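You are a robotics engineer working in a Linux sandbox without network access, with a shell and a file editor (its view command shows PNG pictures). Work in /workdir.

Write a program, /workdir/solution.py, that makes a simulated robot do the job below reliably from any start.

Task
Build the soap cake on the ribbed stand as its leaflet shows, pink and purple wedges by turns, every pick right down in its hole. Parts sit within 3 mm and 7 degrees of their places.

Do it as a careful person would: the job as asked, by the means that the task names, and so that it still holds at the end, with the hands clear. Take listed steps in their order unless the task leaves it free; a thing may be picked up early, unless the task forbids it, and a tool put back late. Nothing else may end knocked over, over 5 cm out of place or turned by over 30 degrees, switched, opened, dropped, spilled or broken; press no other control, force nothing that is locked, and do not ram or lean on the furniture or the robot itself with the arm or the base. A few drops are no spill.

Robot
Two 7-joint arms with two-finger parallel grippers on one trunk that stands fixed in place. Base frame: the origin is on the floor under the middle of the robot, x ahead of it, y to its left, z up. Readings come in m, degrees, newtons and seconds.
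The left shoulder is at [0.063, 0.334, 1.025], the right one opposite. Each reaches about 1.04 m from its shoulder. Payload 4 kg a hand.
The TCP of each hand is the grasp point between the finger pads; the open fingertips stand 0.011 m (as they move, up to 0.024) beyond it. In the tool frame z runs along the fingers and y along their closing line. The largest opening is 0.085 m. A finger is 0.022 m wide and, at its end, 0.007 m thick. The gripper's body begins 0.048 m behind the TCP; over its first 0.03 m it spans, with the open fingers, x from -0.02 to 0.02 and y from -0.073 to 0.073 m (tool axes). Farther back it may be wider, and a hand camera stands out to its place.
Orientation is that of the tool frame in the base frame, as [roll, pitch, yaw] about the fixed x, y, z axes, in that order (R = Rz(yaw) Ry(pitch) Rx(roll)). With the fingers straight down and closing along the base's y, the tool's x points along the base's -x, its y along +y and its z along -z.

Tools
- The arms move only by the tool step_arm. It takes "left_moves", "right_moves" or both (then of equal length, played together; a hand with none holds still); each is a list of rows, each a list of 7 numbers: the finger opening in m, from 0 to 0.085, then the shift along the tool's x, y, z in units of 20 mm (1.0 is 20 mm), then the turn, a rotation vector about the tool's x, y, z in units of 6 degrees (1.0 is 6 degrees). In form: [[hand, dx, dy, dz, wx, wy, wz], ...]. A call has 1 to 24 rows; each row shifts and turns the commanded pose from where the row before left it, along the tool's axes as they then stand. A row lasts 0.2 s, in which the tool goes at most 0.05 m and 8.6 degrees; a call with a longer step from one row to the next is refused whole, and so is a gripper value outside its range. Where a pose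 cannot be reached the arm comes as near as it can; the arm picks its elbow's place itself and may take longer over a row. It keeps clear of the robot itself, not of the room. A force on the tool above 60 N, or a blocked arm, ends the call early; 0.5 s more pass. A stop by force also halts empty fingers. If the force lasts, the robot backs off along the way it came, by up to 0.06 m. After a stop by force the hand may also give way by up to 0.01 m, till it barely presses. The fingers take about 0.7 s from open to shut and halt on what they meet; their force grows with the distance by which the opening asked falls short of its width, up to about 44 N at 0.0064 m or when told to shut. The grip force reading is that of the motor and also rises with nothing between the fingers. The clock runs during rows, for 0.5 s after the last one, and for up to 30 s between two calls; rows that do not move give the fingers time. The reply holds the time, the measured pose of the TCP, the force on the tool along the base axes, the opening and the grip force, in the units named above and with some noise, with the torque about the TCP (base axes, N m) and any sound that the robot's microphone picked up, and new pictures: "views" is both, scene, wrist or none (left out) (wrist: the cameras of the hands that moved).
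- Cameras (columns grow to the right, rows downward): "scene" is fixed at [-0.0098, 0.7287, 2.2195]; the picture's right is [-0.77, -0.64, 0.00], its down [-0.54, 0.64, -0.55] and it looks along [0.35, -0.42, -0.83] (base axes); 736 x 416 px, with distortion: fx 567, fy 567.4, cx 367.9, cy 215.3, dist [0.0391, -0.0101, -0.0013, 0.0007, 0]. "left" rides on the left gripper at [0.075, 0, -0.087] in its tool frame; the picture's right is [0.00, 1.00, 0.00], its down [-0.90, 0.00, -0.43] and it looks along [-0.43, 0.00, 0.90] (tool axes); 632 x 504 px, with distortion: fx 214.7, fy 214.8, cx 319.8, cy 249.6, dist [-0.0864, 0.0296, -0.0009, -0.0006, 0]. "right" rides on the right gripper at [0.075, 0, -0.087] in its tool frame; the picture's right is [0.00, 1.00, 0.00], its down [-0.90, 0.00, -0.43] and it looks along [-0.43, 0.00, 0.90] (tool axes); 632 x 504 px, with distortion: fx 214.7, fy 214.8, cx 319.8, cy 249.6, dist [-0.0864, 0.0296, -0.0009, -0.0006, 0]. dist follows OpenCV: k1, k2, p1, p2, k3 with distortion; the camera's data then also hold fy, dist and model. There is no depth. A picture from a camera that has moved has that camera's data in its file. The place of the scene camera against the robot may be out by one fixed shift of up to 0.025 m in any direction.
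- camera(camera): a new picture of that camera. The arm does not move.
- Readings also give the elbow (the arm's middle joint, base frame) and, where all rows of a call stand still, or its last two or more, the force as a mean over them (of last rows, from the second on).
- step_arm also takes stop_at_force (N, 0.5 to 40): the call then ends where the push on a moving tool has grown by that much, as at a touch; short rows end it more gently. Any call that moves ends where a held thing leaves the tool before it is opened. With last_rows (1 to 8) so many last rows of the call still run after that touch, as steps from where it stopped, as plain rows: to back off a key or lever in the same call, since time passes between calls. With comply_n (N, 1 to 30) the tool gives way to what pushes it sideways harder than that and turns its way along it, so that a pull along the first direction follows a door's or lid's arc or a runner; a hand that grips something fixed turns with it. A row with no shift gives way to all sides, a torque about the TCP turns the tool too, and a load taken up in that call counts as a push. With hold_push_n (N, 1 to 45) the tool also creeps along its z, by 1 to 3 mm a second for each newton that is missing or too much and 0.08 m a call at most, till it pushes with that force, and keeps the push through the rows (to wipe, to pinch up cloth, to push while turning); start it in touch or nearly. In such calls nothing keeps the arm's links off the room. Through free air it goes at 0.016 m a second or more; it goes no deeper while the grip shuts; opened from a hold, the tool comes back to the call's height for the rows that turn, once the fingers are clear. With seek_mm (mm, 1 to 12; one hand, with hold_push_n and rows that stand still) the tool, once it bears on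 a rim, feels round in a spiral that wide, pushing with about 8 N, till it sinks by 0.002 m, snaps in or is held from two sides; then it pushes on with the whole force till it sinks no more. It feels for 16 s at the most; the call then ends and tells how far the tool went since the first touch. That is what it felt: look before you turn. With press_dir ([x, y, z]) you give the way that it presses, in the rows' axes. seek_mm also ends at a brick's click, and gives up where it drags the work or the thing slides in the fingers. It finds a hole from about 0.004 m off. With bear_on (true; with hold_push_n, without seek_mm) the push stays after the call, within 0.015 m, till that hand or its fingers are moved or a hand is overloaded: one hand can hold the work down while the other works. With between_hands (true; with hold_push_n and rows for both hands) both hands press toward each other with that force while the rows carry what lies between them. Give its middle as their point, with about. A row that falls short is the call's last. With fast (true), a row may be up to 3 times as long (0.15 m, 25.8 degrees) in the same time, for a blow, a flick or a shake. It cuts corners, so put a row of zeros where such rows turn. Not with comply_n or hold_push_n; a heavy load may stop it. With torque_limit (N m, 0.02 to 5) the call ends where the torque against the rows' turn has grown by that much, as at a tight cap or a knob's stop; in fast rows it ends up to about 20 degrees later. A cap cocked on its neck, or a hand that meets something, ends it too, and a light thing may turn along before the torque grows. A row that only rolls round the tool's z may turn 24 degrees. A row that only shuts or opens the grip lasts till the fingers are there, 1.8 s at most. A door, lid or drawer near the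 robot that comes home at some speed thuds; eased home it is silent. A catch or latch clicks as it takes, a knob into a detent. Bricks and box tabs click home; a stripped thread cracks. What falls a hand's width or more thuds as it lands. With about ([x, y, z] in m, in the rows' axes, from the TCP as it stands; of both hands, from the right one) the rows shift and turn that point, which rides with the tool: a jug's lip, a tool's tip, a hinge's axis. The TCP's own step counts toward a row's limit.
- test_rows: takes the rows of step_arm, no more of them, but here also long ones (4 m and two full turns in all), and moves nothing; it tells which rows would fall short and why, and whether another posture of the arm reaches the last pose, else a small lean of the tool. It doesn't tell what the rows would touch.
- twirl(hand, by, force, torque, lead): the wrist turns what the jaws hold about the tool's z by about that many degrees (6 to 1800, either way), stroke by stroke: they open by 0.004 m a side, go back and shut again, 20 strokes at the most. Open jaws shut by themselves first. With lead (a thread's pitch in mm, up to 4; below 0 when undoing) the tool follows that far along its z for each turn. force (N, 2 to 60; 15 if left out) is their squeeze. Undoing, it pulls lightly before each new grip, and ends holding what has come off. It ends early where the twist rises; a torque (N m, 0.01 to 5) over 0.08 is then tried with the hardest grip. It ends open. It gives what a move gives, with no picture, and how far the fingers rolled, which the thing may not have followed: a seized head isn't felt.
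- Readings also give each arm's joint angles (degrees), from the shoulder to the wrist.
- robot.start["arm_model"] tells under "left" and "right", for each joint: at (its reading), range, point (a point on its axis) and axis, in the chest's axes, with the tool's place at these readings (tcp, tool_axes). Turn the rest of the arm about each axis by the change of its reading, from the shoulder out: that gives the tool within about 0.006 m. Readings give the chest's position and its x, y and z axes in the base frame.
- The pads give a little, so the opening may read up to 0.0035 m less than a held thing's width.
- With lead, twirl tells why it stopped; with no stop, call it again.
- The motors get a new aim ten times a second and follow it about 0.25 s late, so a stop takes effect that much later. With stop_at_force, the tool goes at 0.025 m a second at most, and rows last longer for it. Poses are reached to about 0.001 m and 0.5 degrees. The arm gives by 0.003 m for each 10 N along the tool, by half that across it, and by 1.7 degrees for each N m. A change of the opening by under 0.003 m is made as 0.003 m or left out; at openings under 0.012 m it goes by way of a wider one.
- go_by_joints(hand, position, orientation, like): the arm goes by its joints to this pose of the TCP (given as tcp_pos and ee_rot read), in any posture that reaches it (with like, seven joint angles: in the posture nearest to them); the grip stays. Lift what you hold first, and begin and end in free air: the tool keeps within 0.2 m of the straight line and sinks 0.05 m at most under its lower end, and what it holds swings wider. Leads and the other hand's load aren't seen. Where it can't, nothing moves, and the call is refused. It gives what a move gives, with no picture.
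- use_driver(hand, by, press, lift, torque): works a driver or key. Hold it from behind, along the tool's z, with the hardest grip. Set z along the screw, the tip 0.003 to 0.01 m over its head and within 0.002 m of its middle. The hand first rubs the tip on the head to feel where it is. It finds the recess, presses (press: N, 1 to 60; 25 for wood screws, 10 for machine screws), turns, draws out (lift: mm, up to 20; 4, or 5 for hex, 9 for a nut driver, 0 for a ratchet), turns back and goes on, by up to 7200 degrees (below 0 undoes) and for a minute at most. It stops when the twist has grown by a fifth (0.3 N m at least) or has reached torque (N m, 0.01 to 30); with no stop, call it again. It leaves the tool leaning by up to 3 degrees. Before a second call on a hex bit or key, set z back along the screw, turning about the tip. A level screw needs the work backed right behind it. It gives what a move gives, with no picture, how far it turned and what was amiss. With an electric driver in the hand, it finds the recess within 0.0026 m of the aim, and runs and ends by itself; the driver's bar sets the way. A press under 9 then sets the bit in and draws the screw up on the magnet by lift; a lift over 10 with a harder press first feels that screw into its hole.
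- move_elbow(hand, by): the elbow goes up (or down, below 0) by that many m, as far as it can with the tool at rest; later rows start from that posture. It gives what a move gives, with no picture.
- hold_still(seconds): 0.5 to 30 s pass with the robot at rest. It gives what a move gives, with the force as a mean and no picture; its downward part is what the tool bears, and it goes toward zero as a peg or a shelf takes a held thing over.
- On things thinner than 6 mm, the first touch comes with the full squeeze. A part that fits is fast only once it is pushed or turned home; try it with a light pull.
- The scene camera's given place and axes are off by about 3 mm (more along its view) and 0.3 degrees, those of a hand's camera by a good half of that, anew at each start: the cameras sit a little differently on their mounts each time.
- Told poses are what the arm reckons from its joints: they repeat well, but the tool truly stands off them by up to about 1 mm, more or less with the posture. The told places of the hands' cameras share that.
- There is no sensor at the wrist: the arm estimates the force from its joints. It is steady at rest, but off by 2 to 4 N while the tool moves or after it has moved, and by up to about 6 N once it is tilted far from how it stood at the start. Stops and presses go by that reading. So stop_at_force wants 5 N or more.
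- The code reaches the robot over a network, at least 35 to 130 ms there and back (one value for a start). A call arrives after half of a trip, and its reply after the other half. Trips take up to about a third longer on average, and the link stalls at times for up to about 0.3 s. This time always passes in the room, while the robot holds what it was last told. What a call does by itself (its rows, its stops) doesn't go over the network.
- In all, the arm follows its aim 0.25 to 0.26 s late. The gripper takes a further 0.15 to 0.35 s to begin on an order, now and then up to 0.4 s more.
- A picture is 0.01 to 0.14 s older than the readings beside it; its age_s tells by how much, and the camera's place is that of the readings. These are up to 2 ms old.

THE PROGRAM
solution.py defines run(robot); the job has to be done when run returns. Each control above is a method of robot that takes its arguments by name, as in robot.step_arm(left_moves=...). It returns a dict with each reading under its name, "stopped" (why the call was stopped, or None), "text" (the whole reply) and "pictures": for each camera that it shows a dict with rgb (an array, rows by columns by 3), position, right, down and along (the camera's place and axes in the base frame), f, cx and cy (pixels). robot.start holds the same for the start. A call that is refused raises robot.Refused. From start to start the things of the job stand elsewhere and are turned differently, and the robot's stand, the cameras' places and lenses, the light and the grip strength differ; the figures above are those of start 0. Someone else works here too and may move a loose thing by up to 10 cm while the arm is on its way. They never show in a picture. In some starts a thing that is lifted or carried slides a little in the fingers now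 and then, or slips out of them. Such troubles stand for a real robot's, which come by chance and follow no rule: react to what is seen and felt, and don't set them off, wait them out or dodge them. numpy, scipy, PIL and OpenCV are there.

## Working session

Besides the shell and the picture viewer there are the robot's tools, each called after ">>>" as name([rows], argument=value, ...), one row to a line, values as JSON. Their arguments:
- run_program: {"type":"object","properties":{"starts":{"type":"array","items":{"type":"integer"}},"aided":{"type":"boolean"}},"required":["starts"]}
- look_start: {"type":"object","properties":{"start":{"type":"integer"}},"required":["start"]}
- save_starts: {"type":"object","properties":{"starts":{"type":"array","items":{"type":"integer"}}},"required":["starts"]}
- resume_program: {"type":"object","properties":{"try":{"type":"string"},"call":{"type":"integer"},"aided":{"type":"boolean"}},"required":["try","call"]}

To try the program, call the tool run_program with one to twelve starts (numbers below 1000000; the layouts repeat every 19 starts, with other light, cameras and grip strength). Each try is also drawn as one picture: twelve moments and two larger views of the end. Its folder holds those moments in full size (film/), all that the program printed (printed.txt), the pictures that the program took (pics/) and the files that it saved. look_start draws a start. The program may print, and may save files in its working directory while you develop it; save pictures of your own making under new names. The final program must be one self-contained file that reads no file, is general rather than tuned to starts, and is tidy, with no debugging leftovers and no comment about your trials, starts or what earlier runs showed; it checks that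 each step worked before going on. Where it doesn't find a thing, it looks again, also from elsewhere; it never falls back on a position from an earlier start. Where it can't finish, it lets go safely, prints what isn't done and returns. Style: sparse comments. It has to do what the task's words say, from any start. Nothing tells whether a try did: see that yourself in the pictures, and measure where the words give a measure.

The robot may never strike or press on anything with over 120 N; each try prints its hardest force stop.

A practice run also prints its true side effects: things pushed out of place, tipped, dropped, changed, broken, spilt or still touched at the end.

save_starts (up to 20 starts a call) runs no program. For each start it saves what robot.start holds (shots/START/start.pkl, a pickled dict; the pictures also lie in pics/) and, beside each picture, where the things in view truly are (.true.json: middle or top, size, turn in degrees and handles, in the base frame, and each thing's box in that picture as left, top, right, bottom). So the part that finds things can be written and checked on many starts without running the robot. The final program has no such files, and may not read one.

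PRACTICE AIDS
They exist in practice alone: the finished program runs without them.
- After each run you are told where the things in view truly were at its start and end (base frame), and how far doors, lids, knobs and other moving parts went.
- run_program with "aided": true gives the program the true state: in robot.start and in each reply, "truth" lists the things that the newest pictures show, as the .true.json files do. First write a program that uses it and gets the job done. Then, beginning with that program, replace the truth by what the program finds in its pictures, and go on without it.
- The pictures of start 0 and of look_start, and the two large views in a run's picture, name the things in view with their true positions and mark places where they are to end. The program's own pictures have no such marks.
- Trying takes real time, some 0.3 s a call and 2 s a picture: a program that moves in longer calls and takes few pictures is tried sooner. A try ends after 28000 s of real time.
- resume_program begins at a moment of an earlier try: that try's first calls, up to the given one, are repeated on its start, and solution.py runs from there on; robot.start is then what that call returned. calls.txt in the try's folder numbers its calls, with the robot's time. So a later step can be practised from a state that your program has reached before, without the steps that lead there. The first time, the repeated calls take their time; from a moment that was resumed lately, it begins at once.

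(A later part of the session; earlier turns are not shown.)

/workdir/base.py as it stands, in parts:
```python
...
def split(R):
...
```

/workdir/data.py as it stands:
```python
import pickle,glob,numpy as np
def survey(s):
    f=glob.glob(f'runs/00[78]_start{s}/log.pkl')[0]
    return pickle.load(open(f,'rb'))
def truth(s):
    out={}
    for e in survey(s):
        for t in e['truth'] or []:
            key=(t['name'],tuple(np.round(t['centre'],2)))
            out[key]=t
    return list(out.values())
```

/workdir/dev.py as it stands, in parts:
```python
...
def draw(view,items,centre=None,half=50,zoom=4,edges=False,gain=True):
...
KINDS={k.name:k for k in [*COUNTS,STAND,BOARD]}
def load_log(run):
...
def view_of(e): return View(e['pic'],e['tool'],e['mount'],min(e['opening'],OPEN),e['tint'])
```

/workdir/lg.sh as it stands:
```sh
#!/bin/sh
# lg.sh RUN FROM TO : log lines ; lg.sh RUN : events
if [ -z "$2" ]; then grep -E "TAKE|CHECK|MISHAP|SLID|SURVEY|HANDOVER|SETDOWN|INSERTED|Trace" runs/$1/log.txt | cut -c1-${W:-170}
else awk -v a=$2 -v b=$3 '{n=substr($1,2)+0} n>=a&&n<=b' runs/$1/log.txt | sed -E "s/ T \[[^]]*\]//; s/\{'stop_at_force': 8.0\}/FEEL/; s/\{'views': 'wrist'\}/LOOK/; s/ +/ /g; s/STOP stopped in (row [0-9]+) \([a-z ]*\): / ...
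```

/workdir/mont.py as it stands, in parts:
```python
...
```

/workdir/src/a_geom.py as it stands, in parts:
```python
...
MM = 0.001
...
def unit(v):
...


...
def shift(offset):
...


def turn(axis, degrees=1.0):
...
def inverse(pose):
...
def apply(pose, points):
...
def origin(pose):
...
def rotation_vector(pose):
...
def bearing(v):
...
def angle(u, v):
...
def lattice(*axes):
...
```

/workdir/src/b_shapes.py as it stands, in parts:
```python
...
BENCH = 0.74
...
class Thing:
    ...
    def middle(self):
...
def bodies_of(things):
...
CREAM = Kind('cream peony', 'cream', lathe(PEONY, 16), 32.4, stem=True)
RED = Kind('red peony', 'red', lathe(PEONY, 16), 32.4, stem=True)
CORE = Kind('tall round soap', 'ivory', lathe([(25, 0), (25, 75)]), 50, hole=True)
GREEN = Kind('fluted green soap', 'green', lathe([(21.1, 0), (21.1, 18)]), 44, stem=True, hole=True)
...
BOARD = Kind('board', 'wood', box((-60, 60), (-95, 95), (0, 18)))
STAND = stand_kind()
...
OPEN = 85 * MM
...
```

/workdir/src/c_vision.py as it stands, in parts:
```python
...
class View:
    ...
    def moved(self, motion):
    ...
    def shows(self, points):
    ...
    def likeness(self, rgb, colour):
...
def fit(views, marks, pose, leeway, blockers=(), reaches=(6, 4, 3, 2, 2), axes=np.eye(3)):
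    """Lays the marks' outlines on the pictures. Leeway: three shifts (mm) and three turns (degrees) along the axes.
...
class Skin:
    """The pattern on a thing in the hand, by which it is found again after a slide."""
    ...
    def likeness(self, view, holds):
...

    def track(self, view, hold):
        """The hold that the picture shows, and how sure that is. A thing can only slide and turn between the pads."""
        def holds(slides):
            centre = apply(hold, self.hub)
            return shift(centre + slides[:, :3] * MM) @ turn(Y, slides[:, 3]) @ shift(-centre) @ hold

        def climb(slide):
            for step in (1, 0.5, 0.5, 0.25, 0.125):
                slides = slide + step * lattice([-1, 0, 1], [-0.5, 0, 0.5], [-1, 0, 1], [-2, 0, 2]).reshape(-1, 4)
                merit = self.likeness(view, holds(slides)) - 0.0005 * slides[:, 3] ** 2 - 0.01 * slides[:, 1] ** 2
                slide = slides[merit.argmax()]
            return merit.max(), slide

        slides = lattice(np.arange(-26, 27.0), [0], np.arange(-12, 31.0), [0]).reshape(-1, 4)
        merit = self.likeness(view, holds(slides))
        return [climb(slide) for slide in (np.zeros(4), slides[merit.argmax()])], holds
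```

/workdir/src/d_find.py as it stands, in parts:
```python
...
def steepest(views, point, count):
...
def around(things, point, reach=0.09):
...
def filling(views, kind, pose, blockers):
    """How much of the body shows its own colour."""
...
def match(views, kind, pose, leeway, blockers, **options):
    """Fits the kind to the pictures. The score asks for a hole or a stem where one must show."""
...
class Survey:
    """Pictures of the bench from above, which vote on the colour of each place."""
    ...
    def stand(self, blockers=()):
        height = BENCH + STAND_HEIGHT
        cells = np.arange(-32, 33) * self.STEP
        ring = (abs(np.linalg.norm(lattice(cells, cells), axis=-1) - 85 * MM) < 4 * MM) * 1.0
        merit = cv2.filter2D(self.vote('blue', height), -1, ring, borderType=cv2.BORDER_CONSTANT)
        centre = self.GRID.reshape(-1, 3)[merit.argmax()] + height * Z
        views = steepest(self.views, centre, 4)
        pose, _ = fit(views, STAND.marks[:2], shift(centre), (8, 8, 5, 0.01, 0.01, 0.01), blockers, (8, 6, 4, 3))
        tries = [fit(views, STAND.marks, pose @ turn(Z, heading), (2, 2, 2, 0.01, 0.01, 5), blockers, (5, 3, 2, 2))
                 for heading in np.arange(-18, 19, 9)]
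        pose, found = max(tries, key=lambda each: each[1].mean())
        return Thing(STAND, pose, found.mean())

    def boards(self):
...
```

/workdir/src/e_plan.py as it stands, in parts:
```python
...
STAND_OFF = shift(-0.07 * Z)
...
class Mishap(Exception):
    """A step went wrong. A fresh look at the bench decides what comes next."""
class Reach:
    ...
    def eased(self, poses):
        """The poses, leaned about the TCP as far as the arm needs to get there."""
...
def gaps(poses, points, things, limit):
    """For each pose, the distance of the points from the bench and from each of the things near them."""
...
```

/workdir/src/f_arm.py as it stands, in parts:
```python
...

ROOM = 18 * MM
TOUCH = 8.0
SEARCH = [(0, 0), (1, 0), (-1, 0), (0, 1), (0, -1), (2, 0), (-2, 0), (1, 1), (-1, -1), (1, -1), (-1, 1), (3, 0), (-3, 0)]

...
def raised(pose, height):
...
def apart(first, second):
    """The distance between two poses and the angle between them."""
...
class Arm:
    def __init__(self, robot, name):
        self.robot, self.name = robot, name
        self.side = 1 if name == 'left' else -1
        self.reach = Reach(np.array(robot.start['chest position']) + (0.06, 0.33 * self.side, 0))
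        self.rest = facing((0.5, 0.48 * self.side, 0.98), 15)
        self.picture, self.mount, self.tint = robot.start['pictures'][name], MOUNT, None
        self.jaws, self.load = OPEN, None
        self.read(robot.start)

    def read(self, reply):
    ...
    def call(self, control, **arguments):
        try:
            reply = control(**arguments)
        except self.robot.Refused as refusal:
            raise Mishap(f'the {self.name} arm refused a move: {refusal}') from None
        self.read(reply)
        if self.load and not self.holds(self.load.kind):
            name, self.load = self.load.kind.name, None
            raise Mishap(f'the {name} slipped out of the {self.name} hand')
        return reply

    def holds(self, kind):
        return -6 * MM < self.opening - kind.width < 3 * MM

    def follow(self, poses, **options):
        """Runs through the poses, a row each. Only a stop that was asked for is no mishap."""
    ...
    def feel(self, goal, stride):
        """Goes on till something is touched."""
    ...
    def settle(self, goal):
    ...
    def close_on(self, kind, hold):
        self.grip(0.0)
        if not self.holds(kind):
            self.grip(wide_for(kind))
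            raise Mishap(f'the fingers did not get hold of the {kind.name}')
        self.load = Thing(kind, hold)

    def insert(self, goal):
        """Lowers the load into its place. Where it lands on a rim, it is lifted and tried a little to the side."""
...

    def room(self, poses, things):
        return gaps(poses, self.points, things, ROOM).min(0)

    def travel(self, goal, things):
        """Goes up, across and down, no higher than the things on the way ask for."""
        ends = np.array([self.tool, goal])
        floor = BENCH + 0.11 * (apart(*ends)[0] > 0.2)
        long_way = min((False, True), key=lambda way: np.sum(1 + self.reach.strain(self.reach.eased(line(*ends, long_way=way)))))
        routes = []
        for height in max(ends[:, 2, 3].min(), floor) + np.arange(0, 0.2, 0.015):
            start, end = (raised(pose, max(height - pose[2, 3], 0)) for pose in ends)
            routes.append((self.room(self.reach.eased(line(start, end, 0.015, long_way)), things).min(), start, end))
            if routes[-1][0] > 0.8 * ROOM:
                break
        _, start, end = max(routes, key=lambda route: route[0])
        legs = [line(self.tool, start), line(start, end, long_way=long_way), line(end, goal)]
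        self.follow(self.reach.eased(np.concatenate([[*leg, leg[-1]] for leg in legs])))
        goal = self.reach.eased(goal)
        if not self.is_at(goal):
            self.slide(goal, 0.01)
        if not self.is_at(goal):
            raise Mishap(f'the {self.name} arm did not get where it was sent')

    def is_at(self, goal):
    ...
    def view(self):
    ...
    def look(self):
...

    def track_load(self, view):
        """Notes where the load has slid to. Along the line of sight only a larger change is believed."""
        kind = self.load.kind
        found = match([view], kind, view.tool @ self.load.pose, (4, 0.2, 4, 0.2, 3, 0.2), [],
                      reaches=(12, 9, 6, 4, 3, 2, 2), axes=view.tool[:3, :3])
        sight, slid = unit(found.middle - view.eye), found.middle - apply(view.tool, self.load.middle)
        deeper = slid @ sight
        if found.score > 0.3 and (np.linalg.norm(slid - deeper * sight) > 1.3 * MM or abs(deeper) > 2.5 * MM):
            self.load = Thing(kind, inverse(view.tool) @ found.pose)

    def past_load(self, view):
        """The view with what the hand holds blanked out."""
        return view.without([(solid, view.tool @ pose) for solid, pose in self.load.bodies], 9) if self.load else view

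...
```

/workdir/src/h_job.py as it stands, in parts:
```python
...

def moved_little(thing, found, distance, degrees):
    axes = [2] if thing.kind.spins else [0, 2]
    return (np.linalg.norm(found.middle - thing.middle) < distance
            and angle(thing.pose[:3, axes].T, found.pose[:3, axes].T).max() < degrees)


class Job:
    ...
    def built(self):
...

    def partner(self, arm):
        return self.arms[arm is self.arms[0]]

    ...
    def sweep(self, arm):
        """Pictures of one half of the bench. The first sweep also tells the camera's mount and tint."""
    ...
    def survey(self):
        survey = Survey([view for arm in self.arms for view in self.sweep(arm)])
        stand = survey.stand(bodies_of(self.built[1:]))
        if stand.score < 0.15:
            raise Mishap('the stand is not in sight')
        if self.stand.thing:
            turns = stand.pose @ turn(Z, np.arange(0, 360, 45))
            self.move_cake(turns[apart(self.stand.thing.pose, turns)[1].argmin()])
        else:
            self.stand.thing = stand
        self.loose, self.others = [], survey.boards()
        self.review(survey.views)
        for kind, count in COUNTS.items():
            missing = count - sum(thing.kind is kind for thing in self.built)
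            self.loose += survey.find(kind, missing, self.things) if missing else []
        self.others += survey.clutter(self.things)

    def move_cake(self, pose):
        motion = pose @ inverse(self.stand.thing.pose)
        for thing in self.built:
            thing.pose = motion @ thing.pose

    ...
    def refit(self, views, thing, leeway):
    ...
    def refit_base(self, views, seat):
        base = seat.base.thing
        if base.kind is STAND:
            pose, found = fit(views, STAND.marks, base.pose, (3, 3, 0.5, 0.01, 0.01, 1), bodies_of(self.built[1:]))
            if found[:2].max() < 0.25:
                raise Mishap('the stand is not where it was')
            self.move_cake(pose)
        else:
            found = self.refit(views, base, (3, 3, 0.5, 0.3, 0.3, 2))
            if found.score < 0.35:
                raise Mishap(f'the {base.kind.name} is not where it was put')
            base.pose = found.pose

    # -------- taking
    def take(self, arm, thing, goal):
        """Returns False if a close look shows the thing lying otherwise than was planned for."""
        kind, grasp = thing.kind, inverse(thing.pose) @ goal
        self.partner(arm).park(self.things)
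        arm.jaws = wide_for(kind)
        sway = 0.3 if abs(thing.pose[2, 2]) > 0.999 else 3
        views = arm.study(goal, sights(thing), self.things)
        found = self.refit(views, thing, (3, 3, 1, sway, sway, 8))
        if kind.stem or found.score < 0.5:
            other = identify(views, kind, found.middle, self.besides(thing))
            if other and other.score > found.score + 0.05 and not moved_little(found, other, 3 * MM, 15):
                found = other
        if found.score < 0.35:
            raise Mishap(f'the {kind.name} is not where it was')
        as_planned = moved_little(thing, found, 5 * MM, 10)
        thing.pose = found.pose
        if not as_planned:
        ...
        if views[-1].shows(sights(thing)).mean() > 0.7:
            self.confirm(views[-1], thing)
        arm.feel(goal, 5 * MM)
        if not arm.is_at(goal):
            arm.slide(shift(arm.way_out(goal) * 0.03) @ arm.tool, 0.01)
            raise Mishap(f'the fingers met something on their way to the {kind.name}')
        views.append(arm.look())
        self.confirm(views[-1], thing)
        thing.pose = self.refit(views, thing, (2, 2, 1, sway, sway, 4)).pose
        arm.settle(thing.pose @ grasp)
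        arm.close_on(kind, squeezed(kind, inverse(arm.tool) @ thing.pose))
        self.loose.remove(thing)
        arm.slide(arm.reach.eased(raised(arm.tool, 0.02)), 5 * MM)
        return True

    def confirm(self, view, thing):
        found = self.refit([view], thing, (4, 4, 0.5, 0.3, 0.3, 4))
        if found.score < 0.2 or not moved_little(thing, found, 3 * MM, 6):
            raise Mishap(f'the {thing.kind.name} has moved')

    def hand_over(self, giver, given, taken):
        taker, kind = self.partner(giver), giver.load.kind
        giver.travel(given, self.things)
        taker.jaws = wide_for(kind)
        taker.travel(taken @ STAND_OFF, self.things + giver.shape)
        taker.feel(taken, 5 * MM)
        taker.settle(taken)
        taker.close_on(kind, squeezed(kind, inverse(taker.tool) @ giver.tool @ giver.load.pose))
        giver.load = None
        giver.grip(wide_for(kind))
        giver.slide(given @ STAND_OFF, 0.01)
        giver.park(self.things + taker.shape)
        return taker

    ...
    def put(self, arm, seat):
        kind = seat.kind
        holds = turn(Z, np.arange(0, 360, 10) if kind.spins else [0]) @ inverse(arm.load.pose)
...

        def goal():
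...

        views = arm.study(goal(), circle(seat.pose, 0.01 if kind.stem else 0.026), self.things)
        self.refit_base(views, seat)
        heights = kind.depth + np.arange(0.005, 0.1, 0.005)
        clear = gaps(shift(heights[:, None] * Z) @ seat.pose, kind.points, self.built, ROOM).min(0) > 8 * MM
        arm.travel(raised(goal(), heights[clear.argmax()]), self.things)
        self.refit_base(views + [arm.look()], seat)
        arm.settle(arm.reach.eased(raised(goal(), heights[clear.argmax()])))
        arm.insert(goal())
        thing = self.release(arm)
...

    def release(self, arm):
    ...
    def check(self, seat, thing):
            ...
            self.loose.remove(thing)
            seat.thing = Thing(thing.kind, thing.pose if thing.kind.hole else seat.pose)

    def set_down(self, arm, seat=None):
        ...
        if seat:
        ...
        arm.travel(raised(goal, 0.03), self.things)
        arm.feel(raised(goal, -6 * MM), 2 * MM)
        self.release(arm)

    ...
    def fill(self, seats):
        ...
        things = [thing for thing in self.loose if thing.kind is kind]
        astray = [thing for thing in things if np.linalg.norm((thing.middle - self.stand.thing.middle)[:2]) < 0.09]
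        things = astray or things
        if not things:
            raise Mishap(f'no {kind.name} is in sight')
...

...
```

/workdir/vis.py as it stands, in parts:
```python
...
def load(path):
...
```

```bash
cd /workdir && export OMP_NUM_THREADS=1 OPENBLAS_NUM_THREADS=1; cat > moved.py <<'EOF'
import pickle,glob,sys,json,numpy as np
from scipy.optimize import linear_sum_assignment
for run in sys.argv[1:]:
  for d in sorted(glob.glob(f'runs/{run}*')):
    L=pickle.load(open(d+'/log.pkl','rb'));s=int(d.split('start')[1])%19
    T=[]
    for f in glob.glob(f'shots/{s}/pics/*.true.json')+glob.glob(f'shots/{s}/*.true.json'):
        j=json.load(open(f));T+=j if isinstance(j,list) else j.get('things',[])
    known=[(t['name'],np.array(t['centre'])) for t in T if 'centre' in t]
    out=[]
    for e in L:
        for t in e['truth'] or []:
            if 'centre' not in t: continue
            c=np.array(t['centre'])
            if not any(n==t['name'] and np.linalg.norm(c-k)<0.006 for n,k in known):
                known.append((t['name'],c))
                if c[2]<0.78 and np.linalg.norm(c-e['pos'])>0.04: out.append(f"{e['n']}:{t['name'][:8]}{(c*1000).round().astype(int)}")
    print(d,len(T),' '.join(out))
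EOF
ls shots/1 shots/1/pics | head -20; python moved.py 010 011 | cut -c1-400
```

```text
shots/1:
pics
start.pkl

shots/1/pics:
000_left.json
000_left.png
000_left.true.json
000_right.json
000_right.png
000_right.true.json
000_scene.json
000_scene.png
000_scene.true.json
runs/010_start0 48 24:tall rou[562  53 777] 186:tall rou[511  59 778] 270:purple s[ 537 -175  763] 776:short mo[ 550 -549  760] 786:big yell[843 -20 755]
runs/011_start1 48 352:cream so[638  44 755]
runs/011_start11 48 
runs/011_start13 48 419:purple s[565 -69 763]
runs/011_start17 48 219:cream so[653 460 753] 219:cream so[713 468 753] 219:purple s[589  -5 763]
runs/011_start2 48 107:pink soa[594 208 763]
runs/011_start4 48 493:purple s[589  25 763]
```

```bash
cd /workdir && export OMP_NUM_THREADS=1 OPENBLAS_NUM_THREADS=1; python - <<'EOF'
import pickle,numpy as np
L=pickle.load(open('runs/010_start0/log.pkl','rb'))
for e in L:
    for t in e['truth'] or []:
        if t['name'].startswith('tall') and e['n']<420: print(e['n'],e['tag'],np.round(np.array(e['pos'])*1000),t['centre'],end=' | ')
print()
EOF
./lg.sh 010_start0 | head -40; grep -E "found" runs/010_start0/log.txt | grep tall | cut -c1-150
```

```text
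24 survey [720. -90. 900.] [0.562, 0.053, 0.777] | 26 survey [ 719. -280.  900.] [0.562, 0.053, 0.777] | 186 put [742.  30. 878.] [0.511, 0.059, 0.778] | 290 survey [720. -90. 899.] [0.511, 0.059, 0.778] | 292 survey [ 720. -280.  900.] [0.511, 0.059, 0.778] | 309 put [789. -66. 859.] [0.511, 0.059, 0.778] | 311 put [638.  55. 890.] [0.511, 0.059, 0.778] | 314 put [728.  25. 873.] [0.511, 0.059, 0.778] | 324 put [788. -66. 860.] [0.511, 0.059, 0.778] | 326 put [638.  54. 859.] [0.511, 0.059, 0.778] | 330 take [461. -32. 817.] [0.511, 0.059, 0.778] | 332 take [612. -63. 816.] [0.511, 0.059, 0.778] | 341 take [552. -92. 776.] [0.511, 0.059, 0.778] | 345 put [745. 139. 876.] [0.511, 0.059, 0.778] | 347 put [596. 197. 847.] [0.511, 0.059, 0.778] | 353 put [656. 108. 859.] [0.511, 0.059, 0.778] | 363 put [716.  48. 876.] [0.511, 0.059, 0.778] | 365 put [656. 198. 847.] [0.511, 0.059, 0.778] | 368 take [760. 226. 819.] [0.511, 0.059, 0.778] | 370 take [759. 405. 819.] [0.511, 0.059, 0.778] | 381 take [789. 315. 779.] [0.511, 0.059, 0.778] | 385 put [659.  32. 881.] [0.511, 0.059, 0.778] | 393 put [694. 122. 862.] [0.511, 0.059, 0.778] | 403 put [664.  31. 881.] [0.511, 0.059, 0.778] | 407 take [765. 243. 821.] [0.511, 0.059, 0.778] | 409 take [826.  63. 821.] [0.511, 0.059, 0.778] | 412 take [825. 152. 781.] [0.511, 0.059, 0.778] | 416 put [809. 158. 883.] [0.511, 0.059, 0.778] | 
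[2] SURVEY
[28] TAKE pink wedge left at [551.95 222.62 762.37] err [0.95 0.62 0.37] tilt 0.0/0 dyaw 0.1 hand tilt 0
[63] CHECK pink wedge 0.76 [-0.18 -0.92 -0.91] [1.3  0.71]
[63] TAKE pink wedge left at [555.15 373.73 762.37] err [0.15 0.73 0.37] tilt 0.0/0 dyaw 0.1 hand tilt 7
[102] CHECK pink wedge 0.90 [ 0.3   0.36 -0.95] [1.06 0.55]
[102] TAKE pink wedge left at [547.83 297.61 762.43] err [0.83 0.61 0.43] tilt 0.0/0 dyaw 0.3 hand tilt 0
[134] CHECK pink wedge 0.96 [ 0.55 -0.25 -1.35] [1.48 1.87]
[134] TAKE pink wedge left at [535.32 138.2  762.35] err [1.32 0.2  0.35] tilt 0.0/0 dyaw -0.3 hand tilt 22
[170] CHECK pink wedge 0.83 [ 0.01 -0.15 -0.9 ] [0.91 0.47]
[170] TAKE purple wedge right at [ 509.65 -332.2   762.35] err [ 0.65 -0.2   0.35] tilt 0.0/0 dyaw -0.2 hand tilt 0
[206] CHECK purple wedge 1.01 [ 0.88 -0.97 -1.49] [1.98 0.89]
[206] TAKE purple wedge left at [548.33 -16.7  762.36] err [1.33 0.3  0.36] tilt 0.0/0 dyaw 0.3 hand tilt 0
[244] CHECK purple wedge 0.96 [ 1.04 -0.87 -1.34] [1.91 0.48]
[244] TAKE purple wedge right at [ 547.16 -169.99  762.4 ] err [1.16 0.01 0.4 ] tilt 0.0/0 dyaw 0.1 hand tilt 15
[264] MISHAP the purple wedge slipped out of the right hand
[266] SURVEY
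[294] TAKE purple wedge right at [ 537.62 -175.64  762.4 ] err [ 0.62 -0.64 -0.6 ] tilt 0.0/0 dyaw 0.1 hand tilt 15
[326] CHECK purple wedge 0.94 [ 0.22 -0.39 -1.85] [1.9  0.41]
[326] TAKE purple wedge left at [552.28 -92.04 762.39] err [ 1.28 -0.04  0.39] tilt 0.0/0 dyaw 0.0 hand tilt 0
[365] CHECK purple wedge 1.04 [ 0.63 -0.54 -1.65] [1.85 0.91]
[365] TAKE cream peony left at [790.79 315.17 754.97] err [ 0.79  1.17 -0.03] tilt 0.0/0 hand tilt 8
[405] CHECK cream peony 0.59 [ 1.3  -0.27  0.75] [1.53 0.29]
[405] TAKE cream peony left at [829.75 152.75 754.99] err [ 1.75  0.75 -0.01] tilt 0.0/0 hand tilt 23
[437] CHECK cream peony 0.75 [0.31 0.14 2.03] [2.06 1.61]
[437] TAKE cream peony left at [703.75 282.42 760.96] err [ 0.75  0.42 -0.04] tilt 0.0/0 hand tilt 7
[477] CHECK cream peony 0.65 [0.9  0.14 1.05] [1.39 0.25]
[477] TAKE cream peony left at [637.46 285.89 760.92] err [ 0.46  0.89 -0.08] tilt 0.0/0 hand tilt 8
[514] CHECK cream peony 0.63 [ 0.81 -0.25  1.56] [1.77 0.58]
[514] TAKE red peony left at [ 521.56 -252.38  755.14] err [ 1.56 -0.38  0.14] tilt 0.0/0 hand tilt 15
[552] CHECK red peony 0.79 [ 0.74 -0.13  1.85] [2.   0.19]
[552] TAKE red peony right at [ 652.92 -272.51  752.34] err [ 0.92 -0.51  0.34] tilt 40.8/40 hand tilt 26
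[595] CHECK red peony 0.71 [0.5  0.24 2.01] [2.09 0.82]
[595] TAKE red peony right at [ 830.84 -179.29  755.14] err [ 1.84 -0.29  0.14] tilt 0.0/0 hand tilt 22
[634] CHECK red peony 0.77 [0.36 0.16 1.65] [1.69 0.6 ]
[634] TAKE red peony right at [ 730.84 -247.96  752.48] err [ 0.84  0.04 -0.52] tilt 40.8/42 hand tilt 7
[673] CHECK red peony 0.77 [ 0.05 -0.12  1.71] [1.71 0.69]
[673] TAKE tall round soap left at [512.36  59.19 777.34] tilt 0.0 hand tilt 8
[713] CHECK tall round soap 0.88 [-0.08 -0.1  -1.98] [1.98 0.24]
[713] TAKE fluted green soap left at [700.63 216.56 766.77] tilt 0.0 hand tilt 7
[753] CHECK fluted green soap 0.93 [-0.25 -1.14  0.41] [1.24 0.2 ]
[28]  found tall round soap 0.94 at [563.14  53.43 777.36] tilt 0.0
[294]  found tall round soap 0.84 at [512.36  59.19 777.34] tilt 0.0
[786]  found tall round soap 0.61 at [695.72  63.8  806.95] err [ 1.72  0.8  -0.05] tilt 0.2/0
```

```bash
cd /workdir && export OMP_NUM_THREADS=1 OPENBLAS_NUM_THREADS=1; ./lg.sh 011_start11 730 741; python - <<'EOF'
from dev import *
ims=[]
for run,n in(('011_start11',740),('011_start2',886),('011_start4',909)):
    L=[e for e in load_log(run) if e['n']<=n][-2:]
    for e in L:
        v=view_of(e);g=[p for k,p in e['things'] if k==GREEN.name][0]
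        ims.append(draw(v,[(GREEN.marks,g)],origin(g),70,3))
cv2.imwrite('v/a.png',np.vstack([np.hstack(ims[0::2]),np.hstack(ims[1::2])]))
EOF
```

```text
[730] 1369s l rows 8 at [688.2 113.7 910.7] w 44.5 F [0.1, -0.8, 1.7] q [ 24 53 5 48 4 75 -62] 
[731] 1370s l rows 1 LOOK at [688.2 113.7 910.9] w 44.5 F [0.1, -0.9, 1.7] q [ 24 53 5 48 4 75 -62] 
[731] load at [690.73 115.93 895.93] tilt 0.7 
[731] refit fluted green soap 3 0.93 moved [-0. 0. -0.04] at [690.32 116.21 853.74] tilt 0.5
[731] base seat [690.28 116.13 862.74] yaw 40.4
[732] 1371s l rows 3 FEEL at [687.4 113.8 904.6] w 44.5 F [-2.2, -1.1, 3.7] q [ 24 53 4 49 3 75 -62] 
[732] feel off [-0.38 -0.02 -0.12] 0.25
[733] 1375s l rows 16 FEEL at [687.9 113.3 889.4] w 44.5 F [-4.8, 0.2, 10.9] q [ 24 54 4 50 3 72 -62] 
[733] feel off [ 0.12 -0.52 6.68] 0.30
[734] 1377s l rows 4 at [688.2 113.3 889.3] w 44.5 F [-5.8, 0.6, 14.8] q [ 24 54 5 50 3 72 -62] 
[734] INSERTED calls 3 off [ 0.42 -0.52 0.58] F [-5.8 0.6 14.8]
[735] 1378s l rows 1 at [688.4 113.3 889.4] w 53.2 F [-2.9, -0.2, 3.5] q [ 24 54 5 51 3 72 -62] 
[736] 1380s l rows 6 at [687.2 114.3 920.3] w 53.2 F [-2.3, -0.8, -2.0] q [ 24 52 5 48 3 76 -62] 
[737] 1384s l rows 8 at [627.3 174.3 920.4] w 53.2 F [-2.0, -1.8, 2.1] q [ 21 40 5 71 4 64 -59] 
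[738] 1384s l rows 1 LOOK at [627.5 174.3 920.8] w 53.2 F [-2.0, -1.8, 2.2] q [ 21 40 5 71 4 64 -59] 
[739] 1387s l rows 10 at [658.2 24. 919.8] w 53.2 F [-0.8, -0.9, 1.5] q [ 32 55 6 42 3 80 -70] 
[740] 1388s l rows 1 LOOK at [658. 24.1 919.6] w 53.2 F [-0.9, -0.8, 1.5] q [ 32 55 6 42 3 80 -70] 
[740] refit fluted green soap 2 0.00 moved [0.05 0.02 0. ] at [690.37 116.23 853.74] tilt 0.5
[740] MISHAP the fluted green soap is not where it was put
[741] 1390s l rows 4 at [657.7 23.8 950.1] w 53.2 F [0.6, -2.0, 0.8] q [ 32 54 6 38 3 85 -69] 
```

```bash
cd /workdir && export OMP_NUM_THREADS=1 OPENBLAS_NUM_THREADS=1; python - <<'EOF'
from dev import *
for e in load_log('010_start0'):
    if e['n']>190: break
    v=view_of(e)
    r=[]
    for p in([.562,.053,BENCH],[.511,.059,BENCH]):
        if v.shows(np.array([p])+.06*Z)[0]: r.append('%.2f'%match([v],CORE,shift(p),(2,2,.5,.1,.1,.1),[]).score)
        else: r.append('-')
    print(e['n'],e['name'][0],e['tag'],np.round(np.array(e['pos'])*1000).astype(int),*r,end=' | ')
EOF
```

```text
4 l survey [530 480 930] - - | 6 l survey [530 280 931] 0.95 0.00 | 8 l survey [529  90 929] 1.04 0.00 | 10 l survey [720  90 900] - - | 12 l survey [720 280 900] - - | 14 l survey [719 481 899] - - | 18 r survey [ 530 -480  930] - - | 20 r survey [ 530 -280  930] 0.83 0.00 | 22 r survey [530 -89 929] 0.93 0.00 | 24 r survey [720 -90 900] - - | 26 r survey [ 719 -280  900] - - | 28 r survey [ 719 -480  900] - - | 32 l take [462 193 817] - - | 34 l take [612 193 816] - - | 45 l take [552 222 776] - - | 49 l put [662  30 846] - - | 51 l put [661 210 846] - - | 53 l put [690 121 820] - - | 61 l put [660 211 846] - - | 63 l put [630  62 847] 0.80 - | 65 l take [465 404 818] - - | 67 l take [615 436 818] - - | 78 l take [554 374 778] - - | 82 l put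 [660 -79 848] - - | 84 l put [630 100 849] - - | 90 l put [691  12 822] - - | 100 l put [661 -79 849] - - | 102 l put [630  71 849] 0.04 - | 104 l take [638 327 816] - - | 106 l take [488 358 817] - - | 111 l take [547 298 776] - - | 116 l put [726  66 878] 0.00 0.73 | 118 l put [576 -26 847] 0.00 0.84 | 122 l put [636  65 820] - 0.61 | 132 l put [725  65 847] 0.01 0.51 | 134 l put [575   6 846] 0.00 0.81 | 136 l take [569  50 880] 0.00 0.82 | 138 l take [478 171 819] 0.00 - | 149 l take [537 140 779] - - | 153 l put [658  38 880] 0.00 0.62 | 155 l put [808  38 850] - - | 160 l put [748  68 822] 0.03 - | 168 l put [808  38 850] - - | 170 l put [689   8 879] 0.00 0.74 | 174 r take [ 570 -242  816] - - | 176 r take [ 450 -362  816] - - | 181 r take [ 509 -333  776] - - | 186 r put [742  30 878] - - | 188 r put [594 -61 848] 0.00 - | 
```

```bash
cd /workdir && export OMP_NUM_THREADS=1 OPENBLAS_NUM_THREADS=1; cp -r src src_v2 && python - <<'EOF'
import re
p='src/c_vision.py';s=open(p).read()
i=s.index('    def track(self, view, hold):')
s=s[:i]+'''    def track(self, view, hold):
        """The hold that the picture shows, and how sure that is. A thing can only slide and turn between the pads."""
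        centre = apply(hold, self.hub)
        sight = unit(centre - apply(inverse(view.tool), view.eye))

        def holds(slides):
            return shift(centre + slides[:, :3] * MM) @ turn(Y, slides[:, 3]) @ shift(-centre) @ hold

        def best(slides):
            doubt = 0.01 * slides[:, 1] ** 2 + 0.0005 * slides[:, 3] ** 2 + 0.02 * np.log1p((slides[:, :3] @ sight / 2.5) ** 2)
            merits = self.likeness(view, holds(slides)) - doubt
            return merits.max(), slides[merits.argmax()]

        stayed, slide = best(np.zeros((1, 4)))
        if stayed < 0.7:
            _, slide = best(lattice(np.arange(-26, 27), [0], np.arange(-12, 31), [0]).reshape(-1, 4))
        for step in (1, 1, 0.5, 0.5, 0.25, 0.125):
            merit, slide = best(slide + step * lattice([-1, 0, 1], [-0.5, 0, 0.5], [-1, 0, 1], [-2, 0, 2]).reshape(-1, 4))
        return holds(slide[None])[0] if merit > stayed + 0.08 else hold, merit
'''
open(p,'w').write(s)
EOF
cat > t9.py <<'EOF'
from dev import *
import itertools
from multiprocessing import Pool
def true_centre(e,k,p):
    c=apply(p,np.array([0,0,0.003]) if k in(CREAM,RED) else k.body.centre)
    C=[t for t in e['truth'] or [] if k.name.split()[0] in t['name']]
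    if not C: return np.full(3,np.nan)
    b=min(C,key=lambda t:np.linalg.norm(c-t['centre']));w=(np.array(b['centre'])-c)/MM
    return w@e['tool'][:3,:3] if np.linalg.norm(w)<40 else np.full(3,np.nan)
def one(d):
    cv2.setNumThreads(1);R=[]
    for held,G in itertools.groupby(load_log(d),lambda e:e['load'] and (e['load'][0],e['name'])):
        if not held: continue
        G=list(G);k=KINDS[held[0]];h=G[0]['load'][1];ref=G[0]
        S=Skin(view_of(ref),k,ref['tool']@h);b0=true_centre(ref,k,ref['tool']@h)
        for e in G[1:]:
            v=view_of(e);n,m=S.track(v,h)
            R.append((d,e['n'],k.colour,true_centre(e,k,e['tool']@h)-b0,S.likeness(v,h[None])[0],m,(apply(n,S.hub)-apply(h,S.hub))/MM,rotation_vector(n@inverse(h))[1]))
    return R
if __name__=='__main__':
    D=[d[5:] for r in sys.argv[1:] for d in sorted(glob.glob(f'runs/{r}*'))]
    with Pool(2) as p: R=sum(p.map(one,D,1),[])
    for c in('pink','purple','cream','red','ivory','green','yellow'):
        A=[r for r in R if r[2]==c and not np.linalg.norm(r[3])>2.2]
        print(c,len(A),'stay',np.percentile([r[4] for r in A],[0,10,50]).round(2),'best',np.percentile([r[5] for r in A],[0,10,50]).round(2))
    for r in R:
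        if np.linalg.norm(r[3])>2.2 or np.linalg.norm(r[6])>0.1: print(r[0][4:],r[1],r[2],'true',r[3].round(1),'| %.2f %.2f'%r[4:6],r[6].round(1),'%.1f'%r[7])
EOF
time python t9.py 010 011
```

```text
pink 55 stay [0.83 0.94 0.98] best [0.88 0.95 0.98]
purple 86 stay [0.94 0.97 0.98] best [0.94 0.97 0.98]
cream 30 stay [0.91 0.92 0.95] best [0.91 0.92 0.96]
red 32 stay [0.94 0.96 0.98] best [0.94 0.96 0.98]
ivory 8 stay [0.93 0.93 0.96] best [0.95 0.95 0.97]
green 8 stay [0.94 0.96 0.98] best [0.95 0.96 0.98]
yellow 8 stay [0.92 0.93 0.98] best [0.92 0.93 0.98]
start0 418 cream true [-1.5  1.   3.6] | 0.28 0.81 [-1.9 -0.2  4.9] -0.0
start0 424 cream true [-0.6  0.2  3.7] | 0.27 0.79 [-1.2 -0.2  4.1] 0.7
start17 101 pink true [-4.8  0.8  0.3] | -0.09 0.91 [-4.4  0.  -0.6] -0.0
start2 145 pink true [-0.8  0.2  3.2] | 0.85 0.94 [-0.6  0.   2.1] 3.2
start2 147 pink true [-1.1  0.2  3.1] | 0.86 0.95 [-0.4  0.1  1.6] 3.0
start2 205 pink true [5.  0.8 2.4] | -0.03 0.94 [5.1 0.1 2.6] -0.5
start2 207 pink true [5.7 0.4 2.6] | -0.03 0.94 [5.1 0.1 2.6] -0.8
start4 72 pink true [-0.5  0.3  0.7] | 0.83 0.95 [-0.1 -0.1  0.6] 2.5
start4 74 pink true [-0.6  1.1  0.2] | 0.83 0.95 [ 0.1 -0.1  0.3] 2.2
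real	0m19.163s
user	0m31.414s
sys	0m2.926s
```

```bash
cd /workdir && python - <<'EOF'
def sub(path,old,new,count=1):
    s=open(path).read()
    assert s.count(old)>=1,(path,old[:60])
    assert count!=1 or s.count(old)==1,(path,old[:60],s.count(old))
    open(path,'w').write(s.replace(old,new))
A='src/f_arm.py'
sub(A,"ROOM = 18 * MM\n","ROOM = 18 * MM\nSAG = 22 * MM\n")
sub(A,"self.jaws, self.load = OPEN, None\n","self.jaws, self.load, self.skin = OPEN, None, None\n")
sub(A,'''        if self.load and not self.holds(self.load.kind):
''','''        if self.load and self.opening < self.load.kind.width / 2:
''')
sub(A,'''    def holds(self, kind):
        return -6 * MM < self.opening - kind.width < 3 * MM

''','')
sub(A,'''        if not self.holds(kind):
''','''        if not -6 * MM < self.opening - kind.width < 3 * MM:
''')
sub(A,'''        self.load = Thing(kind, hold)

''','''        self.load, self.skin = Thing(kind, hold), None

''')
sub(A,'''    def room(self, poses, things):
        return gaps(poses, self.points, things, ROOM).min(0)
''','''    def room(self, poses, things):
        """The least gap at each pose, allowing for a load that slides down in the fingers."""
        room = gaps(poses, self.points, things, ROOM).min(0)
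        if self.load:
            room = np.minimum(room, gaps(raised(poses @ self.load.pose, -SAG), self.load.kind.points, things, ROOM).min(0))
        return room
''')
sub(A,'''        """Goes up, across and down, no higher than the things on the way ask for."""
        ends = np.array([self.tool, goal])
        floor = BENCH + 0.11 * (apart(*ends)[0] > 0.2)
''','''        """Goes up, across and down. A long way leads over all loose things, wherever they may have been moved."""
        ends = np.array([self.tool, goal])
        hang = np.max(origin(ends)[:, 2:] - apply(ends, self.points)[..., 2])
        floor = BENCH + (CORE.height + 8 * MM + hang) * (np.linalg.norm(np.diff(origin(ends)[:, :2], axis=0)) > 0.03)
''')
sub(A,'''        if not self.is_at(goal):
            self.slide(goal, 0.01)
        if not self.is_at(goal):
''','''        if not self.is_at(goal):
            self.feel(goal, 5 * MM)
        if not self.is_at(goal):
''')
i=open(A).read()
a=i.index("    def track_load(self, view):");b=i.index("    def past_load(self, view):")
open(A,'w').write(i[:a]+'''    def track_load(self, view):
        """Notes where the load has slid to since the first picture of this hold."""
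        kind = self.load.kind
        self.skin = self.skin or Skin(view, kind, view.tool @ self.load.pose)
        hold, merit = self.skin.track(view, self.load.pose)
        if merit < 0.4:
            raise Mishap(f'the {kind.name} has shifted in the {self.name} hand')
        self.load = Thing(kind, hold)

'''+i[b:])

J='src/h_job.py'
sub(J,'''def moved_little(''','''def at_height(found, thing):
    """The found pose, put back to the height at which the thing is known to rest."""
    return raised(found.pose, (thing.middle - found.middle)[2])


def moved_little(''')
sub(J,'''        survey = Survey([view for arm in self.arms for view in self.sweep(arm)])
        stand = survey.stand(bodies_of(self.built[1:]))
        if stand.score < 0.15:
            raise Mishap('the stand is not in sight')
        if self.stand.thing:
            turns = stand.pose @ turn(Z, np.arange(0, 360, 45))
            self.move_cake(turns[apart(self.stand.thing.pose, turns)[1].argmin()])
        else:
            self.stand.thing = stand
        self.loose''','''        survey = Survey([view for arm in self.arms for view in self.sweep(arm)])
        self.find_stand(survey)
        self.loose''')
sub(J,'''    def move_cake(self, pose):
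''','''    def find_stand(self, survey):
        stand = survey.stand(bodies_of(self.built[1:]))
        if stand.score < 0.15:
            raise Mishap('the stand is not in sight')
        if len(self.built) < 2:
            self.stand.thing = stand
        elif np.linalg.norm(stand.middle - self.stand.thing.middle) > 3 * MM:
            views, back = steepest(survey.views, stand.middle, 4), inverse(self.stand.thing.pose)
            poses = stand.pose @ turn(Z, np.arange(0, 360, 3))
            fits = [sum(filling(views, thing.kind, pose @ back @ thing.pose, []) for thing in self.built[1:9]) for pose in poses]
            self.move_cake(poses[np.argmax(ndimage.gaussian_filter1d(fits, 1.5, mode='wrap'))])

    def move_cake(self, pose):
''')
sub(J,'''        base = seat.base.thing
        if base.kind is STAND:
            pose, found = fit(views, STAND.marks, base.pose, (3, 3, 0.5, 0.01, 0.01, 1), bodies_of(self.built[1:]))
            if found[:2].max() < 0.25:
                raise Mishap('the stand is not where it was')
            self.move_cake(pose)
        else:
            found = self.refit(views, base, (3, 3, 0.5, 0.3, 0.3, 2))
            if found.score < 0.35:
                raise Mishap(f'the {base.kind.name} is not where it was put')
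            base.pose = found.pose
''','''        """Measures anew what bears the seat. Returns whether it was made out."""
        base = seat.base.thing
        if base.kind is STAND:
            pose, found = fit(views, STAND.marks, base.pose, (3, 3, 0.5, 0.01, 0.01, 1), bodies_of(self.built[1:]))
            found = Thing(STAND, pose, found[:2].max())
        else:
            found = self.refit(views, base, (3, 3, 0.5, 0.01, 0.01, 2))
        if found.score > 0.3 and base.kind is STAND:
            self.move_cake(at_height(found, base))
        elif found.score > 0.3:
            base.pose = at_height(found, base)
        return found.score > 0.3
''')
sub(J,'''        sway = 0.3 if abs(thing.pose[2, 2]) > 0.999 else 3
''','''        sway = 3 if self.astray(thing) or abs(thing.pose[2, 2]) < 0.999 else 0.3
''')
sub(J,'''        found = self.refit(views, thing, (3, 3, 1, sway, sway, 8))
''','''        found = self.measure(views, thing, (3, 3, 1, sway, sway, 8))
''')
sub(J,'''        thing.pose = self.refit(views, thing, (2, 2, 1, sway, sway, 4)).pose
''','''        thing.pose = self.measure(views, thing, (2, 2, 1, sway, sway, 4)).pose
''')
sub(J,'''        self.loose.remove(thing)
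        arm.slide(arm.reach.eased(raised(arm.tool, 0.02)), 5 * MM)
        return True
''','''        self.loose.remove(thing)
        arm.look()
        arm.slide(arm.reach.eased(raised(arm.tool, 0.02)), 5 * MM)
        return True

    def measure(self, views, thing, leeway):
        found = self.refit(views, thing, leeway)
        return found if self.astray(thing) else Thing(thing.kind, at_height(found, thing), found.score)
''')
sub(J,'''    def partner(self, arm):
''','''    def astray(self, thing):
        """Whether a loose thing lies on the stand or leans on it."""
        return np.linalg.norm((thing.middle - self.stand.thing.middle)[:2]) < 0.1

    def partner(self, arm):
''')
sub(J,'''        astray = [thing for thing in things if np.linalg.norm((thing.middle - self.stand.thing.middle)[:2]) < 0.09]
        things = astray or things
''','''        things = [thing for thing in things if self.astray(thing)] or things
''')
sub(J,'''        giver.slide(given @ STAND_OFF, 0.01)
        giver.park''','''        giver.slide(given @ STAND_OFF, 0.01)
        taker.look()
        giver.park''')
sub(J,'''        self.refit_base(views, seat)
        heights = kind.depth + np.arange(0.005, 0.1, 0.005)
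        clear = gaps(shift(heights[:, None] * Z) @ seat.pose, kind.points, self.built, ROOM).min(0) > 8 * MM
        arm.travel(raised(goal(), heights[clear.argmax()]), self.things)
        self.refit_base(views + [arm.look()], seat)
        arm.settle(arm.reach.eased(raised(goal(), heights[clear.argmax()])))
''','''        if not self.refit_base(views, seat):
            raise Mishap(f'the {seat.base.kind.name} is not where it was')
        heights = kind.depth + np.arange(0.005, 0.1, 0.005)
        clear = gaps(raised(seat.pose, heights[:, None]), kind.points, self.built, ROOM).min(0) > 8 * MM
        hover = heights[clear.argmax()]
        arm.travel(raised(goal(), hover + SAG), self.things)
        arm.feel(arm.reach.eased(raised(goal(), hover)), 5 * MM)
        self.refit_base(views + [arm.look()], seat)
        arm.settle(arm.reach.eased(raised(goal(), hover)))
''')
sub(J,'''            seat.thing = Thing(thing.kind, thing.pose if thing.kind.hole else seat.pose)
''','''            step = inverse(seat.pose) @ thing.pose
            measured = seat.pose @ shift(origin(step) * (1, 1, 0)) @ turn(Z, bearing(step[:3, 0]))
            seat.thing = Thing(thing.kind, seat.pose if thing.kind.stem else measured)
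''')
sub(J,"arm.feel(raised(goal, -6 * MM), 2 * MM)\n        self.release(arm)","arm.feel(raised(goal, -12 * MM), 2 * MM)\n        self.release(arm)")

F='src/d_find.py'
sub(F,'''        pose, found = max(tries, key=lambda each: each[1].mean())
        return Thing(STAND, pose, found.mean())
''','''        pose, found = max(tries, key=lambda each: each[1].mean())
        return Thing(STAND, shift((height - pose[2, 3]) * Z) @ pose, found[0])
''')
EOF
cat > t10.py <<'EOF'
from dev import *
import itertools
from multiprocessing import Pool
def one(d):
    cv2.setNumThreads(1);R=[]
    L=load_log(d)
    for tag,G in itertools.groupby(L,lambda e:e['tag']):
        G=list(G)
        if tag!='survey': continue
        for i in range(0,len(G)-11,12):
            S=G[i:i+12]
            if S[0]['tint'] is None or i>12: continue
            V=[view_of(e) for e in S];T=[Thing(KINDS[n],p) for n,p in S[0]['things'] if n in KINDS]
            old=[t for t in T if t.kind is STAND][0]
            on=[t for t in T if t.kind not in(STAND,BOARD) and np.linalg.norm((t.middle-old.middle)[:2])<0.08]
            st=Survey(V).stand(bodies_of(on))
            views, back = steepest(V, st.middle, 4), inverse(old.pose)
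            poses = st.pose @ turn(Z, np.arange(0, 360, 3))
            fits = [sum(filling(views, t.kind, pose @ back @ t.pose, []) for t in on[:8]) for pose in poses]
            best=poses[np.argmax(ndimage.gaussian_filter1d(np.array(fits,float), 1.5, mode='wrap'))]
            rv=[]
            for t in on:
                if any(0<u.middle[2]-t.middle[2] and np.linalg.norm((t.middle-u.middle)[:2])<0.01 for u in on if u is not t): continue
                f=match(steepest(V,t.middle,5),t.kind,t.pose,(2,)*6,around([u for u in T if u is not t],t.middle))
                rv.append((f.score,np.linalg.norm(f.middle-t.middle)/MM,angle(f.pose[:3,2],t.pose[:3,2])))
            rv=np.array(rv+[(1,0,0)])
            R.append(f'{d} {S[0]["n"]} on {len(on)} score {st.score:.2f} moved {((st.middle-old.middle)/MM).round(1)} dyaw {bearing((back@best)[:3,0]):.1f} review min {rv[:,0].min():.2f} max {rv[:,1].max():.1f} {rv[:,2].max():.1f}')
    return R
if __name__=='__main__':
    D=[d[5:] for r in sys.argv[1:] for d in sorted(glob.glob(f'runs/{r}*'))]
    with Pool(2) as p: print('\n'.join(sum(p.map(one,D,1),[])))
EOF
export OMP_NUM_THREADS=1 OPENBLAS_NUM_THREADS=1; time python t10.py 010 011
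```

```text
010_start0 270 on 6 score 0.83 moved [ 0.4 -0.  -1. ] dyaw 2.1 review min 0.77 max 5.1 0.9
010_start0 762 on 18 score 0.89 moved [ 0.2 -0.  -1.7] dyaw 177.0 review min 0.52 max 5.2 0.8
011_start1 252 on 7 score 0.67 moved [ 0.3 -0.8 -0.5] dyaw -0.4 review min 0.60 max 7.5 1.7
011_start1 474 on 8 score 0.62 moved [-0.3 -0.8 -0.8] dyaw 179.8 review min 0.58 max 7.5 1.4
011_start1 503 on 8 score 0.63 moved [-0.2 -0.7 -0.8] dyaw 179.5 review min 0.56 max 7.4 1.5
011_start11 331 on 8 score 0.78 moved [-0.3 -0.5 -0.5] dyaw -180.0 review min 0.90 max 7.5 3.4
011_start11 745 on 19 score 0.84 moved [ 0.5  0.2 -1. ] dyaw 89.4 review min 0.44 max 2.4 0.3
011_start11 774 on 19 score 0.86 moved [ 0.5 -0.1 -1. ] dyaw 89.2 review min 0.43 max 2.3 0.3
011_start13 419 on 7 score 0.85 moved [-0.1  0.4 -0.7] dyaw 0.5 review min 0.89 max 1.5 0.9
011_start13 498 on 8 score 0.83 moved [-0.2  0.9 -0.6] dyaw 90.0 review min 0.80 max 8.3 3.3
011_start13 610 on 8 score 0.84 moved [ 0.1  0.7 -0.7] dyaw -180.0 review min 0.67 max 7.3 2.9
011_start13 732 on 8 score 0.82 moved [-0.3  0.2 -0.5] dyaw 179.7 review min 0.56 max 7.1 2.6
011_start13 843 on 8 score 0.80 moved [-0.3  0.8 -0.7] dyaw 179.9 review min 0.39 max 6.8 2.0
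011_start13 958 on 7 score 0.84 moved [ 0.3  0.1 -0.6] dyaw 0.9 review min 0.89 max 1.4 1.0
011_start17 219 on 6 score 0.38 moved [ 90.7 115.7   0.5] dyaw -42.3 review min 0.00 max 2.2 0.9
011_start17 258 on 2 score 0.63 moved [ 0.  -0.  -0.3] dyaw -2.9 review min 0.84 max 1.1 0.6
011_start17 297 on 2 score 0.63 moved [ 0.1 -0.3 -0.3] dyaw -0.1 review min 0.84 max 1.2 0.4
011_start17 336 on 3 score 0.67 moved [-0.1  0.3 -0.2] dyaw -2.9 review min 0.36 max 1.3 1.5
011_start17 365 on 4 score 0.79 moved [0.1 0.2 0.1] dyaw 0.0 review min 0.32 max 1.0 1.6
011_start2 107 on 2 score 0.74 moved [ 0.7 -0.1  1.4] dyaw 0.3 review min 0.74 max 0.9 0.9
011_start2 164 on 3 score 0.74 moved [-0.   0.5  0.3] dyaw -0.1 review min 0.26 max 6.8 0.8
011_start2 224 on 3 score 0.75 moved [0.3 0.2 0.2] dyaw -0.1 review min 0.32 max 7.5 1.1
011_start2 891 on 19 score 0.87 moved [ 0.7  0.3 -1. ] dyaw -90.6 review min 0.47 max 2.6 0.3
011_start2 920 on 19 score 0.86 moved [ 0.4  0.4 -1. ] dyaw -90.1 review min 0.45 max 2.5 0.3
011_start4 252 on 7 score 0.86 moved [-0.1 -0.7  1. ] dyaw 0.5 review min 0.43 max 5.9 1.3
011_start4 358 on 7 score 0.86 moved [ 0.1 -0.5  0.1] dyaw 1.1 review min 0.36 max 6.0 0.9
011_start4 387 on 7 score 0.87 moved [ 0.  -0.5  0.1] dyaw 1.0 review min 0.37 max 6.2 1.1
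011_start4 493 on 6 score 0.86 moved [ 0.3 -0.1  0.2] dyaw 0.3 review min 0.87 max 3.1 0.9
011_start4 914 on 19 score 0.93 moved [ 0.3  0.6 -0.1] dyaw -179.8 review min 0.45 max 3.0 0.5
011_start4 943 on 19 score 0.93 moved [ 0.2  0.5 -0.1] dyaw -179.6 review min 0.46 max 3.0 0.6
real	0m56.822s
user	1m38.572s
sys	0m2.206s
```

```bash
cd /workdir && export OMP_NUM_THREADS=1 OPENBLAS_NUM_THREADS=1; sed -i 's/for thing in self.built\[1:9\])/for thing in self.built[1:])/' src/h_job.py; python - <<'EOF'
from dev import *
for d,n in(('010_start0',270),('011_start4',914),('011_start11',745)):
    S=[e for e in load_log(d) if e['n']>=n][:12]
    V=[view_of(e) for e in S];T=[Thing(KINDS[n],p) for n,p in S[0]['things'] if n in KINDS]
    old=[t for t in T if t.kind is STAND][0]
    on=[t for t in T if t.kind not in(STAND,BOARD) and np.linalg.norm((t.middle-old.middle)[:2])<0.08]
    print(d,origin(old.pose))
    for t in on:
        if any(0<u.middle[2]-t.middle[2] and np.linalg.norm((t.middle-u.middle)[:2])<0.01 for u in on if u is not t): continue
        f=match(steepest(V,t.middle,5),t.kind,t.pose,(2,)*6,around([u for u in T if u is not t],t.middle))
        print('  ',t.kind.colour,'%.2f'%f.score,((f.middle-t.middle)/MM).round(1),'z %.1f'%(f.pose[2,3]/MM))
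EOF
```

```text
010_start0 [0.6931 0.0671 0.771 ]
   pink 1.00 [ 0.7  0.2 -0.4] z 769.4
   pink 0.87 [ 5.   0.6 -0.5] z 769.2
   pink 0.95 [ 0.4  0.  -0.4] z 769.4
   pink 0.77 [ 0.   2.5 -0.1] z 769.4
   purple 0.93 [ 0.5 -0.1 -0.4] z 769.2
   purple 0.91 [1.4 0.2 0.3] z 769.3
011_start4 [ 0.7404 -0.0847  0.7701]
   cream 0.73 [ 1.3 -0.5  0.8] z 813.7
   cream 0.67 [0.7 0.2 0.9] z 815.1
   cream 0.65 [ 0.1  1.4 -0.1] z 813.6
   cream 0.70 [1.3 0.4 0.4] z 813.4
   red 0.71 [0.1 1.1 2.5] z 814.6
   red 0.66 [ 1.2 -0.4  1.8] z 814.4
   red 0.64 [2.3 0.3 1.9] z 814.4
   red 0.71 [ 1.4 -0.5  2.1] z 814.5
   yellow 0.45 [ 0.6 -0.   0.1] z 861.4
011_start11 [0.6897 0.1155 0.771 ]
   cream 0.74 [ 1.9  1.1 -1. ] z 813.7
   cream 0.65 [ 1.1 -0.6  0.3] z 815.0
   cream 0.69 [1.2 0.  0.3] z 815.0
   cream 0.68 [ 0.5  0.1 -0. ] z 814.8
   red 0.68 [0.8 0.1 0.2] z 815.1
   red 0.71 [0.4 1.1 0.5] z 815.1
   red 0.71 [-0.7 -0.7  0.5] z 815.3
   red 0.72 [-0.  -1.   0.9] z 815.6
   yellow 0.44 [ 1.  -0.7  0.5] z 863.8
```

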